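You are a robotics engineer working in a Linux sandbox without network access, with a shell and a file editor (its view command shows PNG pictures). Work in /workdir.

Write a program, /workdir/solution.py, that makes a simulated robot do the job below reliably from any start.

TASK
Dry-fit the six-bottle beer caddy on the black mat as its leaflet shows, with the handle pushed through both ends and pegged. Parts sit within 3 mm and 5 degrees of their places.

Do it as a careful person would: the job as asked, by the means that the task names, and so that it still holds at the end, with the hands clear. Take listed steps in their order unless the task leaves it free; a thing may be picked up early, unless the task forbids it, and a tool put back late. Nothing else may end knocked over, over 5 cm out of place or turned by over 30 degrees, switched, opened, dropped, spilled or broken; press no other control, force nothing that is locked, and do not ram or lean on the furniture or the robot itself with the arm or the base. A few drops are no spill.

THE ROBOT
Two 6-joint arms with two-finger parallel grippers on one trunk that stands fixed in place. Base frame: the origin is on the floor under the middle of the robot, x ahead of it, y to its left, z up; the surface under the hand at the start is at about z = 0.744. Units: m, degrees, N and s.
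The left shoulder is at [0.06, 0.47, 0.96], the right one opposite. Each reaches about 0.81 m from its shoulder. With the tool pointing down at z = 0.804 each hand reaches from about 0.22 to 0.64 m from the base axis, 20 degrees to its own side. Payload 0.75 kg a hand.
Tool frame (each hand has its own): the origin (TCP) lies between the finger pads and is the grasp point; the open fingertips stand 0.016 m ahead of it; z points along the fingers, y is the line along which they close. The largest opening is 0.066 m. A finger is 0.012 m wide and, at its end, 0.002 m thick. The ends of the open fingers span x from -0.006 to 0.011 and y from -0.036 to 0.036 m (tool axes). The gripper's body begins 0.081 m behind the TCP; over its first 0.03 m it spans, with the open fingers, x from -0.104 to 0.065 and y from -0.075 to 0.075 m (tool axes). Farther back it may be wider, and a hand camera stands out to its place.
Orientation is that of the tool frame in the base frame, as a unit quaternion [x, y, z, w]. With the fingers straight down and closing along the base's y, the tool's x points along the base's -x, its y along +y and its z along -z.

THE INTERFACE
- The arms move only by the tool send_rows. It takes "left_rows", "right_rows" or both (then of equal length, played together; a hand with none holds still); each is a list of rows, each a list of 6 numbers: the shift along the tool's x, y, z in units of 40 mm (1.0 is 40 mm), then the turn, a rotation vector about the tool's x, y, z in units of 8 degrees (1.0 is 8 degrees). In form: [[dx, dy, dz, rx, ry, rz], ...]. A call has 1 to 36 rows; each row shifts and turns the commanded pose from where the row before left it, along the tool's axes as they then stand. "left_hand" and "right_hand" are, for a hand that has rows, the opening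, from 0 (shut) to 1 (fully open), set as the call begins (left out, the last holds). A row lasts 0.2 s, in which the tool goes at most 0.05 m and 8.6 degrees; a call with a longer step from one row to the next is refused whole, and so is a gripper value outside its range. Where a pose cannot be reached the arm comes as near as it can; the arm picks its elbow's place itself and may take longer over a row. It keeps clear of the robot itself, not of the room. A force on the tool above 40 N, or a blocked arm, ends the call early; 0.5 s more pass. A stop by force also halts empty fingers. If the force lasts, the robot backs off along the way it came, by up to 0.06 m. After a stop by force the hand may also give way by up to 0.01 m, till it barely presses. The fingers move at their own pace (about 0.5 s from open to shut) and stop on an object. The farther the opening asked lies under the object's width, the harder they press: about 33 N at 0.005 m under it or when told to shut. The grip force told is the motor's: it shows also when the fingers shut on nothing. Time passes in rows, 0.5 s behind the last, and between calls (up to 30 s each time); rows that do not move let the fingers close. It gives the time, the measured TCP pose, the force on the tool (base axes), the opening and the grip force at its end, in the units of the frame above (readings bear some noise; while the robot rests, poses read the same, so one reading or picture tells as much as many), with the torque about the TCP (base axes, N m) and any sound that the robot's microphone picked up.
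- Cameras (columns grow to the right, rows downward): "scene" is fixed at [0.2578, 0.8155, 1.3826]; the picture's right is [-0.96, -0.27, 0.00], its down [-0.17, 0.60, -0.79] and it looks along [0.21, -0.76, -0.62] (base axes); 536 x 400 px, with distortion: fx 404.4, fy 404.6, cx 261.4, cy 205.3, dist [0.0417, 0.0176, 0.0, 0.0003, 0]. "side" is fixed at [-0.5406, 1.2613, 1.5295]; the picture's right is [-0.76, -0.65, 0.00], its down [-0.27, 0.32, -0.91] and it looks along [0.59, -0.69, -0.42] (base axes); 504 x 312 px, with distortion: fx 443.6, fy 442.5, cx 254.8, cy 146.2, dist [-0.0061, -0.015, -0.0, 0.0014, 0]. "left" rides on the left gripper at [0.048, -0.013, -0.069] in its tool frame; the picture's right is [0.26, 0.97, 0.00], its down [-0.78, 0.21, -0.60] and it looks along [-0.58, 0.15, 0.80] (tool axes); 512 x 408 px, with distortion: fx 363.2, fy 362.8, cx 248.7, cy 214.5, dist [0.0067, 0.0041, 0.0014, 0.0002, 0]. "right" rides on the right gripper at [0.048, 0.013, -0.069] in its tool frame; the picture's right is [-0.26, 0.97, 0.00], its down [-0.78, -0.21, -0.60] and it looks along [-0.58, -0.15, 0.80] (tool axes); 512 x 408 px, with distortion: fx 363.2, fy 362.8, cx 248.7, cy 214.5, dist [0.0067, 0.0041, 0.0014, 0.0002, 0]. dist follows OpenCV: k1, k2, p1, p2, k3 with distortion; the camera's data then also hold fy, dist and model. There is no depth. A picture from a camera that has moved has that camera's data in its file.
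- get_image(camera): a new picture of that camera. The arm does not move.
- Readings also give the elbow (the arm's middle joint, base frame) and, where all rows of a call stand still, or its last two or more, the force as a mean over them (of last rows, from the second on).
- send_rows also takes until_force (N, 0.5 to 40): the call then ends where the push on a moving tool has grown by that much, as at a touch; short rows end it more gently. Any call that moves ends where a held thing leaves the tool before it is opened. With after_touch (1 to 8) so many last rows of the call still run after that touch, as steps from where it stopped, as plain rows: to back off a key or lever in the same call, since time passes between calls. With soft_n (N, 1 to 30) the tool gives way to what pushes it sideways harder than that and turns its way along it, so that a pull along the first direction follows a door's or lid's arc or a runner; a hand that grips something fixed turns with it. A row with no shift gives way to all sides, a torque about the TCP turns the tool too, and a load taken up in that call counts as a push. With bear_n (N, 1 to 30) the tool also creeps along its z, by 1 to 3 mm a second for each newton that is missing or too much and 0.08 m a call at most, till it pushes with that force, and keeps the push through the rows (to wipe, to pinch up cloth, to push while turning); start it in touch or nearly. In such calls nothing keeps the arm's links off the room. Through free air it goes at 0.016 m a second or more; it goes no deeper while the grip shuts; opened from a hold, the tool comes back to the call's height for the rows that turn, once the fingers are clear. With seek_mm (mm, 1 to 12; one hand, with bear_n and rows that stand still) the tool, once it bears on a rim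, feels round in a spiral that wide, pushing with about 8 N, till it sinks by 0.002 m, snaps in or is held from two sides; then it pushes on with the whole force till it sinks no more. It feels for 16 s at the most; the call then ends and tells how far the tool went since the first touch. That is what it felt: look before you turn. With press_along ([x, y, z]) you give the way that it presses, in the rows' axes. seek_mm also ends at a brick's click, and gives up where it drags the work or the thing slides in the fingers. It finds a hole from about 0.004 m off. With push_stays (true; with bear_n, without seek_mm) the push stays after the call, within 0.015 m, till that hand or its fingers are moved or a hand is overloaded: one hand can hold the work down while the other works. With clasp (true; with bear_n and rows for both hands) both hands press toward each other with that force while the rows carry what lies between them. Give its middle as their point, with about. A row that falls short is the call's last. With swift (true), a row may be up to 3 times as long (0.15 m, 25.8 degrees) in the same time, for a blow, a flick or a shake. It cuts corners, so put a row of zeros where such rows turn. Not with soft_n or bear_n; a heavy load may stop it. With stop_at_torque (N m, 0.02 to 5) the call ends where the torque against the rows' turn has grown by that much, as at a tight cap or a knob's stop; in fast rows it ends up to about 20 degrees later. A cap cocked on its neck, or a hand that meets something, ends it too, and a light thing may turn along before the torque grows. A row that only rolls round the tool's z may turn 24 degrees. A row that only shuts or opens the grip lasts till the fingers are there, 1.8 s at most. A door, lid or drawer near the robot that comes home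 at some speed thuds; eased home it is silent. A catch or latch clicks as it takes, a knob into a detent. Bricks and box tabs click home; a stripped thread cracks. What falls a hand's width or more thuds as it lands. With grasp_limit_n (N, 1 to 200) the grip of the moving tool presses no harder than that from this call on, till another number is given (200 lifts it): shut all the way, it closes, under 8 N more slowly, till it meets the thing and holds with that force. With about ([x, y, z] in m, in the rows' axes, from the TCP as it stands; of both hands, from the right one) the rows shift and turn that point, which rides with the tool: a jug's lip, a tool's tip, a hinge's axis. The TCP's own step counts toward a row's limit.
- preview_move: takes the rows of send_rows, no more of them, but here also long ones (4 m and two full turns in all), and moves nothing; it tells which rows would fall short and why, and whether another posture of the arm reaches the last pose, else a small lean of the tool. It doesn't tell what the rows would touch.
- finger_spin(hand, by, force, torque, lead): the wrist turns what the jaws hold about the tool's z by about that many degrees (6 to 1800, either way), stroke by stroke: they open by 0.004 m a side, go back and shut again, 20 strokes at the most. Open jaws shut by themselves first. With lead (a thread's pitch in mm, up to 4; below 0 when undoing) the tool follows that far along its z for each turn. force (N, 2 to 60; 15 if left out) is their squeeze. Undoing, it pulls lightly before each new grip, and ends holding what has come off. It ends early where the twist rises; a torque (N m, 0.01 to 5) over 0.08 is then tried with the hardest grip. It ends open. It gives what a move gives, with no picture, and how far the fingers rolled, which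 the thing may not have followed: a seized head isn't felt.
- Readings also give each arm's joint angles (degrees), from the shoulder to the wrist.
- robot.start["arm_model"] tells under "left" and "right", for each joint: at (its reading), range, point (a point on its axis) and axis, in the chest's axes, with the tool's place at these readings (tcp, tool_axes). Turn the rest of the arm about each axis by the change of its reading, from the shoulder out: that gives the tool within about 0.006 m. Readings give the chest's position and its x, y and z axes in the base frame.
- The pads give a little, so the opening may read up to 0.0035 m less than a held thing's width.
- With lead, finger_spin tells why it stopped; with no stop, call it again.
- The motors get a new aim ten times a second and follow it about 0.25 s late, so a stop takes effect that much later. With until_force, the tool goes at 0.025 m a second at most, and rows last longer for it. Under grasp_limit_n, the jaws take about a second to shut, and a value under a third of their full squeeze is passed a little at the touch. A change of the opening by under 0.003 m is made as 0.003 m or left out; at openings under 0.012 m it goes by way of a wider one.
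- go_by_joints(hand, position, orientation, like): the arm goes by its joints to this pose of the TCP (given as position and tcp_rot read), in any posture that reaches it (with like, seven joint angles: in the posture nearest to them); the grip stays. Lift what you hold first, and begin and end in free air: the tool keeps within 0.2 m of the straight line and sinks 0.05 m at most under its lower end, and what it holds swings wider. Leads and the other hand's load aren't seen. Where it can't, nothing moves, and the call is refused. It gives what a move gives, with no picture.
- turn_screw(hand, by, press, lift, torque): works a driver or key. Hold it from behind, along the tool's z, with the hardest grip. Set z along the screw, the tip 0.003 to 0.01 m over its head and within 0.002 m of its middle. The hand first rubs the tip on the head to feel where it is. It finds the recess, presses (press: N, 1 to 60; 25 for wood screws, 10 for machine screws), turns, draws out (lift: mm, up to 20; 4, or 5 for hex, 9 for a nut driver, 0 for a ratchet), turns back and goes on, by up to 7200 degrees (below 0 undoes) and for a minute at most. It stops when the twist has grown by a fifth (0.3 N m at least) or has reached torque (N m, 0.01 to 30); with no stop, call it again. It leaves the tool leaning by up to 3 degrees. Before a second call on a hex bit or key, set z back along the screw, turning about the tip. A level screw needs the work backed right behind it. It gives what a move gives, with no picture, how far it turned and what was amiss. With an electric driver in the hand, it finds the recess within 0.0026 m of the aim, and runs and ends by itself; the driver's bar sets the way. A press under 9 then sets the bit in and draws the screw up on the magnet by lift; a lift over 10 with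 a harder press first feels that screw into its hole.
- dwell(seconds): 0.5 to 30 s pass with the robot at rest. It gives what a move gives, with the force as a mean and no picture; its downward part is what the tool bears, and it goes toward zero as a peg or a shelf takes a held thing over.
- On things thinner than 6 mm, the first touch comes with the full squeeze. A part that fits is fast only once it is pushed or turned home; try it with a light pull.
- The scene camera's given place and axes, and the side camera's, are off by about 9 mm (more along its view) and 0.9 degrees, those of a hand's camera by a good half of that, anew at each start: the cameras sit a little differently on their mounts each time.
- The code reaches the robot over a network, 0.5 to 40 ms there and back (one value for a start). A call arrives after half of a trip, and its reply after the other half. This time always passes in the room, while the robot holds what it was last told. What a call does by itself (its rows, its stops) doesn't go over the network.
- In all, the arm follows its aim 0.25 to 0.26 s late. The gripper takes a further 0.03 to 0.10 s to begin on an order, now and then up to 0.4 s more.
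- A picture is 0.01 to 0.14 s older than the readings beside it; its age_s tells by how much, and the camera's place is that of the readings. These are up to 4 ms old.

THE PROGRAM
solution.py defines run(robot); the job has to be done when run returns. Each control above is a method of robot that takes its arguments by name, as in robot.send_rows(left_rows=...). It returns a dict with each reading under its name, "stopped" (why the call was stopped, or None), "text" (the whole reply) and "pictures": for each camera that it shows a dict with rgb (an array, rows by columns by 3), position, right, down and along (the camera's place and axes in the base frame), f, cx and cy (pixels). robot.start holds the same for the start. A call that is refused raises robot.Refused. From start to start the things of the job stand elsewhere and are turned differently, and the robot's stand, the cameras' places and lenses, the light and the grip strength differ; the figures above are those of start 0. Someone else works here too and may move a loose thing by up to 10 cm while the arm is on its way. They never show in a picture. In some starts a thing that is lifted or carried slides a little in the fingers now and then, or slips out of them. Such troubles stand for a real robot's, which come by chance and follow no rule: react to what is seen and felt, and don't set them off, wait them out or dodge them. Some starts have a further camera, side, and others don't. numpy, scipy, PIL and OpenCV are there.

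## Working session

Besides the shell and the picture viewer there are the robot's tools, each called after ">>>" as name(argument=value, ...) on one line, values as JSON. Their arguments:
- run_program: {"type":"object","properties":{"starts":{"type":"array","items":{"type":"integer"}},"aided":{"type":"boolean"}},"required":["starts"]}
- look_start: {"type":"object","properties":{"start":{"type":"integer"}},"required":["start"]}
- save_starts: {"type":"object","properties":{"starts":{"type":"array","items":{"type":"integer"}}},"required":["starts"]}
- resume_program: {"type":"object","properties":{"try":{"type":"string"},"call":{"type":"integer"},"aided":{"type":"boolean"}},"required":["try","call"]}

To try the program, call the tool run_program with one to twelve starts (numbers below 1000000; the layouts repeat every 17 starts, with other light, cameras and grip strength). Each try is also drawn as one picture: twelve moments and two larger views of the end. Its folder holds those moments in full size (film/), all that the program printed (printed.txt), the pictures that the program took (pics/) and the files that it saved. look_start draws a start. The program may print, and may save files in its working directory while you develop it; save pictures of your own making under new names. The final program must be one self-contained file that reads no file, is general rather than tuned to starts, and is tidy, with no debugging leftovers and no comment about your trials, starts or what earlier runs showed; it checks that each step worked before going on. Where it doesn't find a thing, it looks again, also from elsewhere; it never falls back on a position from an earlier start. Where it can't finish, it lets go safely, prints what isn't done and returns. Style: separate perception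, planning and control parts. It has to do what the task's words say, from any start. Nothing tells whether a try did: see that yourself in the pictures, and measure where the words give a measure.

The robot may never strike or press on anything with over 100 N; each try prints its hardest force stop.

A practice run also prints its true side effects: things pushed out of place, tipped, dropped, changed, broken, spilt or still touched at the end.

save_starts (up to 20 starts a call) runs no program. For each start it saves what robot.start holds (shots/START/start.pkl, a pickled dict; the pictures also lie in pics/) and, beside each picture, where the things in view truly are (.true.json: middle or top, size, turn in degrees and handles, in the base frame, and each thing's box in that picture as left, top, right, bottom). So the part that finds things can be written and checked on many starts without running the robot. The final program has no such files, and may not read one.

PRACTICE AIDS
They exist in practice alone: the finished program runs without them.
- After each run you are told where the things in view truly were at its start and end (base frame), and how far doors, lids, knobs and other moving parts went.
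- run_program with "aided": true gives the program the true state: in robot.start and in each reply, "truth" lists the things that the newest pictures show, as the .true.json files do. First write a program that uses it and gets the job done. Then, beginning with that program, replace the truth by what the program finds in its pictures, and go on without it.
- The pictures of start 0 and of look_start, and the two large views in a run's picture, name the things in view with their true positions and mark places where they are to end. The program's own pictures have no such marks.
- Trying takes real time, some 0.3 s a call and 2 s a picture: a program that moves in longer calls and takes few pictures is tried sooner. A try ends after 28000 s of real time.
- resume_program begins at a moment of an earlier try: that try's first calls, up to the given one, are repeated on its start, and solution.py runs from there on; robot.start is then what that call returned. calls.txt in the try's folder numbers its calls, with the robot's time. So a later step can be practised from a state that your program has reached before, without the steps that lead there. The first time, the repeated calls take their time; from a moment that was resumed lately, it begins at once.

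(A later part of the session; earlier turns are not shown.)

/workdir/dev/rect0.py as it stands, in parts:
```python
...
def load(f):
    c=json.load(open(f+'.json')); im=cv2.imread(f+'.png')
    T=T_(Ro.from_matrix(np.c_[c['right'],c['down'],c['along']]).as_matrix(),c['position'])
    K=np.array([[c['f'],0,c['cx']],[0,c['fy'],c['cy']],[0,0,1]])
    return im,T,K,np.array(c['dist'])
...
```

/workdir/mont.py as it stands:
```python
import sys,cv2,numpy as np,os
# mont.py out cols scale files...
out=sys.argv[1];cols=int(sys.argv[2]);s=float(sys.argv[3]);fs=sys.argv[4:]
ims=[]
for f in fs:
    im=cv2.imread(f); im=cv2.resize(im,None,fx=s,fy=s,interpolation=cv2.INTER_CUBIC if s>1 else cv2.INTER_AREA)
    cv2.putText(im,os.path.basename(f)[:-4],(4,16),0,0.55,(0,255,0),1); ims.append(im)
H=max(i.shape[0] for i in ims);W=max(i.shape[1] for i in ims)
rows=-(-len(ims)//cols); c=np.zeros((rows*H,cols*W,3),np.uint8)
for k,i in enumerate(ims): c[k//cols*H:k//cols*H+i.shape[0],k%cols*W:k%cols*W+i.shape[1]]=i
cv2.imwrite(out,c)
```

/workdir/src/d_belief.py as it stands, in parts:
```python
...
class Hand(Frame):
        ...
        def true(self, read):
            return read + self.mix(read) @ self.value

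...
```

View /workdir/start0/pics/000_scene.png

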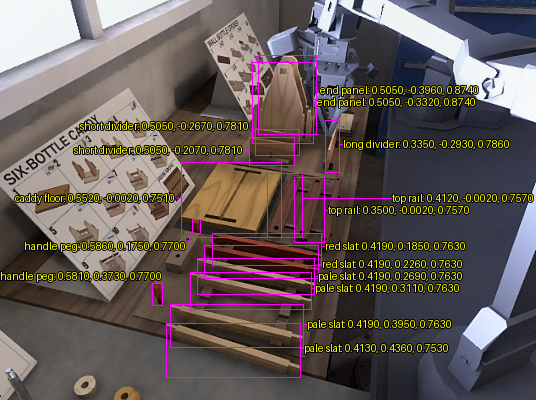

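```bash
cd /workdir && ls runs/003_start0/pics runs/004_start4/pics runs/005_start4/pics runs/006_start4/pics | grep png | tr '\n' ' '; ls shots/2 shots/2/pics; python3 -c "
import json;d=json.load(open('shots/2/pics/000_scene.true.json'));print(json.dumps(d)[:3000])"
```

```text
000_left.png 000_right.png 000_scene.png 000_side.png 002_left.png 004_left.png 007_left.png 009_left.png 011_left.png 013_left.png 015_left.png 017_left.png 000_left.png 000_right.png 000_scene.png 000_side.png 004_left.png 007_left.png 010_left.png 012_left.png 015_left.png 017_left.png 020_left.png 022_left.png 025_left.png 028_left.png 032_left.png 035_left.png 037_left.png 040_left.png 043_left.png 045_left.png 048_left.png 051_right.png 054_right.png 056_right.png 059_right.png 061_right.png 064_right.png 066_right.png 068_right.png 071_right.png 073_right.png 076_right.png 000_left.png 000_right.png 000_scene.png 000_side.png 007_left.png 010_left.png 014_left.png 017_left.png 020_left.png 024_left.png 029_left.png 033_left.png 040_left.png 045_left.png 048_left.png 050_left.png 052_left.png 055_left.png 057_left.png 000_left.png 000_right.png 000_scene.png 000_side.png shots/2:
pics
start.pkl

shots/2/pics:
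000_left.json
000_left.png
000_left.true.json
000_right.json
000_right.png
000_right.true.json
000_scene.json
000_scene.png
000_scene.true.json
000_side.json
000_side.png
000_side.true.json
{"time_s": 0.0, "things": [{"name": "caddy floor", "centre": [0.552, -0.002, 0.751], "size": [0.264, 0.19, 0.018], "yaw": -90.0, "tilt": 0, "foot_top_z": [0.742, 0.76], "box": [199, 158, 304, 244]}, {"name": "end panel", "centre": [0.505, -0.332, 0.874], "size": [0.19, 0.012, 0.256], "yaw": 0.0, "tilt": 0, "foot_top_z": [0.746, 1.002], "box": [285, 62, 344, 139]}, {"name": "pale slat", "centre": [0.419, 0.395, 0.763], "size": [0.248, 0.012, 0.026], "yaw": 0.0, "tilt": 0, "foot_top_z": [0.75, 0.776], "box": [168, 308, 281, 371]}, {"name": "red slat", "centre": [0.419, 0.227, 0.763], "size": [0.248, 0.012, 0.026], "yaw": 0.0, "tilt": 0, "foot_top_z": [0.75, 0.776], "box": [212, 250, 314, 299]}, {"name": "pale slat", "centre": [0.419, 0.311, 0.763], "size": [0.248, 0.012, 0.026], "yaw": 0.0, "tilt": 0, "foot_top_z": [0.75, 0.776], "box": [192, 277, 298, 332]}, {"name": "top rail", "centre": [0.35, -0.002, 0.757], "size": [0.26, 0.032, 0.011], "yaw": -90.0, "tilt": 0, "foot_top_z": [0.752, 0.763], "box": [299, 186, 345, 258]}, {"name": "short divider", "centre": [0.505, -0.207, 0.781], "size": [0.135, 0.006, 0.07], "yaw": 0.0, "tilt": 0, "foot_top_z": [0.746, 0.816], "box": [278, 136, 322, 168]}, {"name": "handle peg", "centre": [0.466, 0.426, 0.766], "size": [0.015, 0.015, 0.052], "yaw": 120.0, "tilt": 0, "foot_top_z": [0.74, 0.792], "box": [188, 332, 197, 349]}, {"name": "end panel", "centre": [0.505, -0.395, 0.874], "size": [0.19, 0.012, 0.256], "yaw": 0.0, "tilt": 0, "foot_top_z": [0.746, 1.002], "box": [293, 54, 347, 134]}, {"name": "pale slat", "centre": [0.419, 0.353, 0.763], "size":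 [0.248, 0.012, 0.026], "yaw": 0.0, "tilt": 0, "foot_top_z": [0.75, 0.776], "box": [180, 292, 290, 351]}, {"name": "red slat", "centre": [0.419, 0.185, 0.763], "size": [0.248, 0.012, 0.026], "yaw": 0.0, "tilt": 0, "foot_top_z": [0.75, 0.776], "box": [221, 238, 320, 285]}, {"name": "pale slat", "centre": [0.419, 0.269, 0.763], "size": [0.248, 0.012, 0.026], "yaw": 0.0, "tilt": 0, "foot_top_z": [0.75, 0.776], "box": [202, 263, 306, 315]}, {"name": "top rail", "centre": [0.413, -0.002, 0.757], "size": [0.26, 0.032, 0.011], "yaw": -88.0, "tilt": 0, "foot_top_z": [0.752, 0.763], "box": [276, 178, 322, 249]}, {"name": "short divider", "centre": [0.505, -0.267, 0.781], "size": [0.135, 0.006, 0.07], "yaw": 0.0, "tilt": 0, "foot_top_z": [0.746, 0.816], "box": [286, 126, 327, 157]}, {"name": "handle peg", "centre": [0.676, 0.163, 0.766], "size": [0.015, 0.015, 0.052], "yaw": -28.0, "tilt": 0, "foot_top_z": [0.74, 0.792], "box": [176, 209, 184, 225]}, {"name": "long divider", "centre": [0.335, -0.292, 0.786], "size": [0.21, 0.006, 0.076], "yaw": -90.0, "tilt": 0, "foot_top_z": [0.748, 0.824], "box": [349, 130, 373, 181]}]}
```

```bash
cd /workdir && python3 mont.py v/a.png 4 0.9 $(ls runs/004_start4/pics/0{04,07,10,25,28,32,35,37,51,54,56,59,61,64,66,68}_*.png)
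```

```text
(no output)
```

View /workdir/v/a.png

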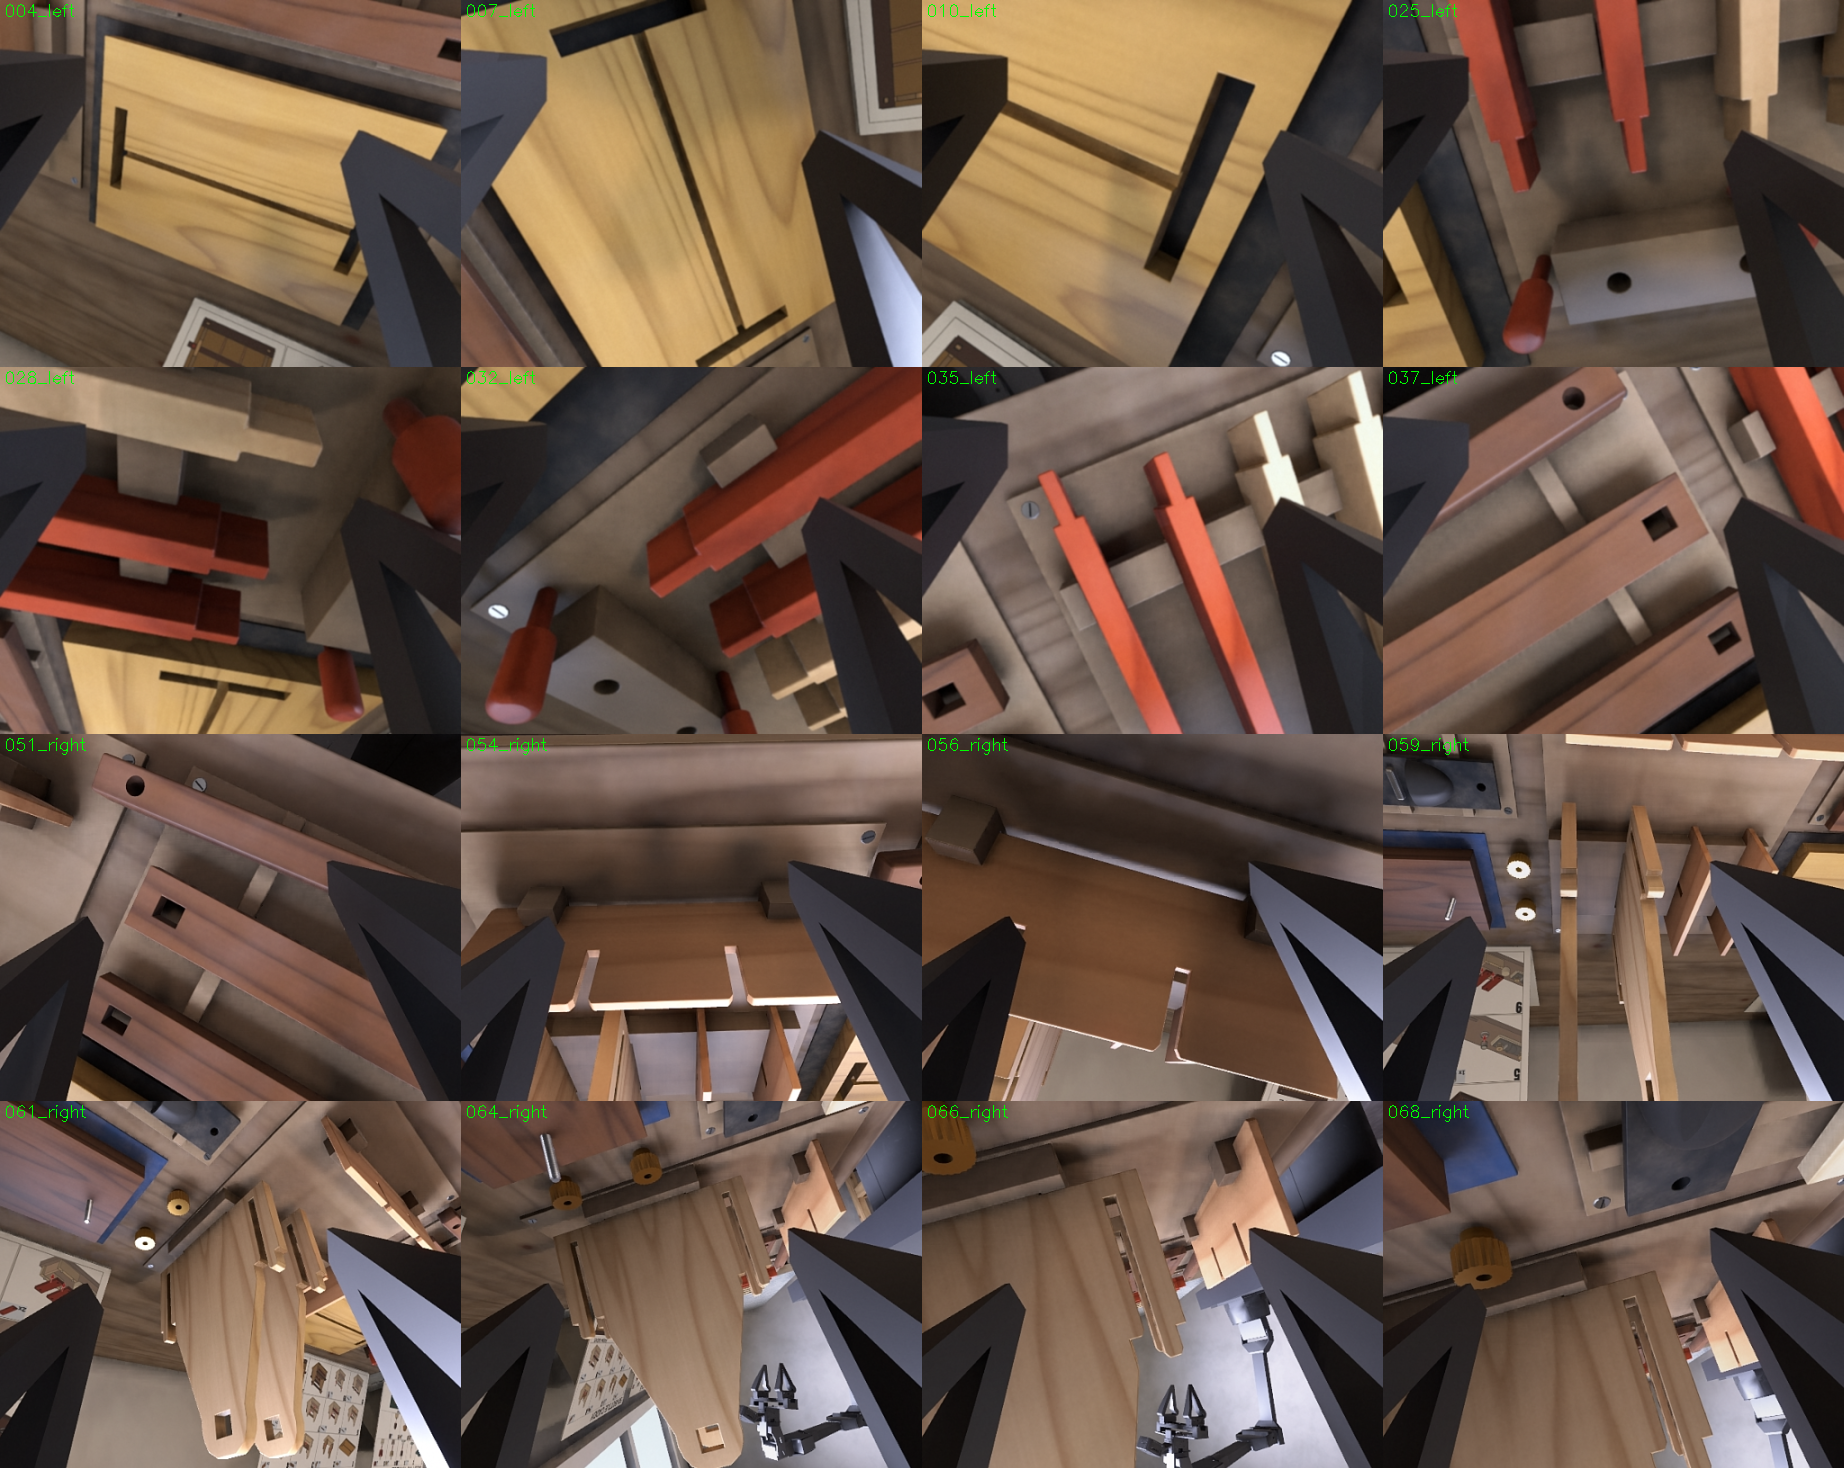

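```bash
cd /workdir && head -12 runs/007_start2/calls.txt | cut -c1-220; head -c 3500 runs/007_start2/printed.txt; python3 - <<'E'
import pickle
s=pickle.load(open('shots/2/start.pkl','rb'))
print([k for k in s]); print({k:[kk for kk in v] for k,v in s['pictures'].items()})
E
```

```text
1 1.8 s go_by_joints
2 2.5 s go_by_joints
3 4.4 s send_rows
4 7.4 s send_rows
5 8.5 s send_rows
6 9.4 s send_rows
7 11.0 s send_rows
8 12.3 s send_rows
9 15.6 s send_rows
10 16.5 s send_rows
11 17.5 s send_rows
12 19.2 s send_rows
/workdir/runs/007_start2 True 2
left 0.4s [52. 15. 71. -0. 95. 51.] lead [ 0.   -0.48 -0.11  0.04 -0.01  0.05] [0 0 0 0 0 0] err None F [3.4, -5.4, 5.6]
clock: 1.8
left_position: [0.328, 0.1307, 1.0509]
left_tcp_rot: [0.002, 1.0, 0.009, -0.006]
left_contact_force: [3.4, -5.4, 5.6]
left_moment: [0.21, 0.05, -0.01]
left_gripper_width: 0.0661
left_grip_f
right 0.2s [42. 12. 80.  0. 88. 42.] lead [ 0.01 -0.42  0.    0.    0.01  0.  ] [0 0 0 0 0 0] err None F [1.3, 2.3, 3.9]

left 0.4s [ 23. -26. 117.   0.  81.  24.] lead [-0.47 -0.76  0.18 -0.19 -0.41 -0.51] [-1 -1  1  1 -1 -1] err None F [7.4, -3.5, 6.1]
right 0.6s [ 46.  36.  85. -91.  38. 102.] lead [ 0.04 -0.53 -0.06 -0.34 -0.38  0.11] [ 1  1  1 -1 -1  1] err [ -2.9  -0.8 -12.8   1.3] F [0.0, -0.1, 3.9]
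right 0.4s [ 45.  36.  85. -92.  37. 102.] lead [ 0.09 -2.05 -1.04 -0.17  0.22  0.14] [-1 -1 -1 -1 -1 -1] err [ 0.2 -1.4 -7.4  1.1] F [0.7, 2.3, -8.0]
right 0.2s [ 45.  35.  85. -91.  37. 102.] lead [ 0.34 -1.92 -1.24 -0.16  0.45  0.2 ] [ 1 -1 -1  1  1  1] err [ 0.5 -2.4 -1.2  0.4] F [2.0, 0.4, -7.2]
right 0.3s [ 45.  37.  85. -93.  38. 104.] lead [ 0.29 -0.45  0.05 -0.03  0.25 -0.34] [ 1  1  1 -1  1  1] err [ 1.7 -2.  -1.7  0.4] F [1.1, 0.3, 4.8]
right 0.3s [ 46.  36.  84. -91.  37. 101.] lead [ 0.21 -2.08 -0.68 -0.81  0.13  0.55] [ 1 -1 -1  1 -1 -1] err [ 0.9 -0.  -0.6  0.4] F [3.6, 2.5, -7.7]
right 0.7s [ 52.  23.  81.  19.  53. -44.] lead [ 0.03 -2.   -0.89  0.38  0.12 -0.38] [ 1 -1 -1  1  1 -1] err [ 0.1 -0.7 -1.4  0.5] F [2.5, 2.4, -6.9]
right 0.4s [ 52.  23.  80.  19.  53. -44.] lead [-0.11 -2.   -0.38  0.59 -0.55 -0.51] [-1 -1 -1  1 -1 -1] err [0.5 0.6 1.8 0.2] F [0.5, 0.6, -5.1]
right 0.2s [ 52.  23.  81.  20.  53. -44.] lead [-0.1  -1.95  0.22  0.4  -0.17 -0.19] [-1 -1  1  1 -1 -1] err [0.6 1.  1.4 0.2] F [8.8, 12.3, -0.7]
right 0.4s [ 52.  24.  82.  20.  52. -45.] lead [-0.03 -0.3  -0.14  0.02 -0.17  0.12] [-1  1  1  1 -1 -1] err [-1.3 -0.2 -2.   0.4] F [0.8, 1.6, 4.5]
right 0.3s [ 52.  24.  81.  20.  53. -45.] lead [-0.07 -2.15 -0.59 -0.27 -0.13  0.44] [-1 -1 -1 -1  1  1] err [-1.4  1.7  0.1  0.6] F [0.7, 1.8, -6.8]
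right 0.9s [ 57.  30.  88. -61.  71. 104.] lead [ 0.22 -0.25  0.07 -0.49  0.25  0.31] [ 1  1  1 -1  1  1] err [ 0.5 -1.  -0.4  0.2] F [1.8, 0.5, 3.8]
right 0.4s [ 57.  30.  88. -61.  71. 104.] lead [ 0.25 -0.27  0.05 -0.54  0.22  0.36] [ 1  1  1 -1  1  1] err [ 0.4 -1.1 -0.6  0.2] F [0.4, 0.5, 5.7]
right 0.2s [ 57.  30.  89. -61.  71. 104.] lead [ 0.26 -0.28  0.01 -0.53  0.27  0.37] [ 1  1  1 -1  1  1] err [ 0.4 -1.1 -0.8  0.2] F [1.7, -0.3, 4.2]
right 0.3s [ 57.  30.  89. -61.  70. 105.] lead [ 0.22 -0.22  0.08 -0.69 -0.16  0.51] [ 1  1  1 -1 -1  1] err [-0.1 -1.3 -0.2  0.4] F [1.1, 2.3, 5.1]
right 0.3s [ 57.  29.  88. -61.  71. 104.] lead [ 0.13 -1.88 -0.64 -0.41 -0.1   0.22] [ 1 -1 -1  1  1 -1] err [ 0.2 -0.9  1.9  0.3] F [1.8, 1.7, -7.1]
right 0.5s [ 55.  32.  49. -21.  92.  96.] lead [-0.01 -0.24 -1.17 -0.11  0.2  -0.06] [-1  1 -1  1  1 -1] err [ 0.3 -1.1 -1.6  0.3] F [-9.3, -13.6, -6.0]
right 0.3s [ 55.  32.  48. -21.  92.  96.] lead [ 0.17 -0.43 -0.85 -0.08  0.21 -0.12] [ 1  1 -1  1  1 -1] err [ 1.2 -0.1 -1.1  0.2] F [-11.5, -16.1, -7.5]
right 0.2s [ 56.  32.  48. -21.  92.  96.] lead [ 0.13 -2.07 -0.27 -0.08 -0.    0.07] [ 1 -1 -1  1  1 -1] err [1.1 0.5 2.9 0.5] F [10.4, 15.9, 4.2]
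right 0.4s [ 56.  31.  50. -21.  90.  97.] lead [ 0.13 -1.8   0.11 -0.15 -0.18  0.19] [ 1 -1  1  1 -1  1] err [ 0.2 -0.4  2.6  0.3] F [5.9, 7.6, 0.1]
right 0.3s [ 56.  32.  49. ['stopped', 'text', 'clock', 'left_position', 'left_tcp_rot', 'left_contact_force', 'left_moment', 'left_gripper_width', 'left_grip_force', 'left_joint angles', 'left_elbow', 'right_position', 'right_tcp_rot', 'right_contact_force', 'right_moment', 'right_gripper_width', 'right_grip_force', 'right_joint angles', 'right_elbow', 'chest position', 'chest axes', 'pictures', 'arm_model']
{'scene': ['position', 'right', 'down', 'along', 'f', 'cx', 'cy', 'fy', 'dist', 'model', 'age_s', 'rgb'], 'right': ['position', 'right', 'down', 'along', 'f', 'cx', 'cy', 'fy', 'dist', 'model', 'age_s', 'rgb'], 'left': ['position', 'right', 'down', 'along', 'f', 'cx', 'cy', 'fy', 'dist', 'model', 'age_s', 'rgb'], 'side': ['position', 'right', 'down', 'along', 'f', 'cx', 'cy', 'fy', 'dist', 'model', 'age_s', 'rgb']}
```

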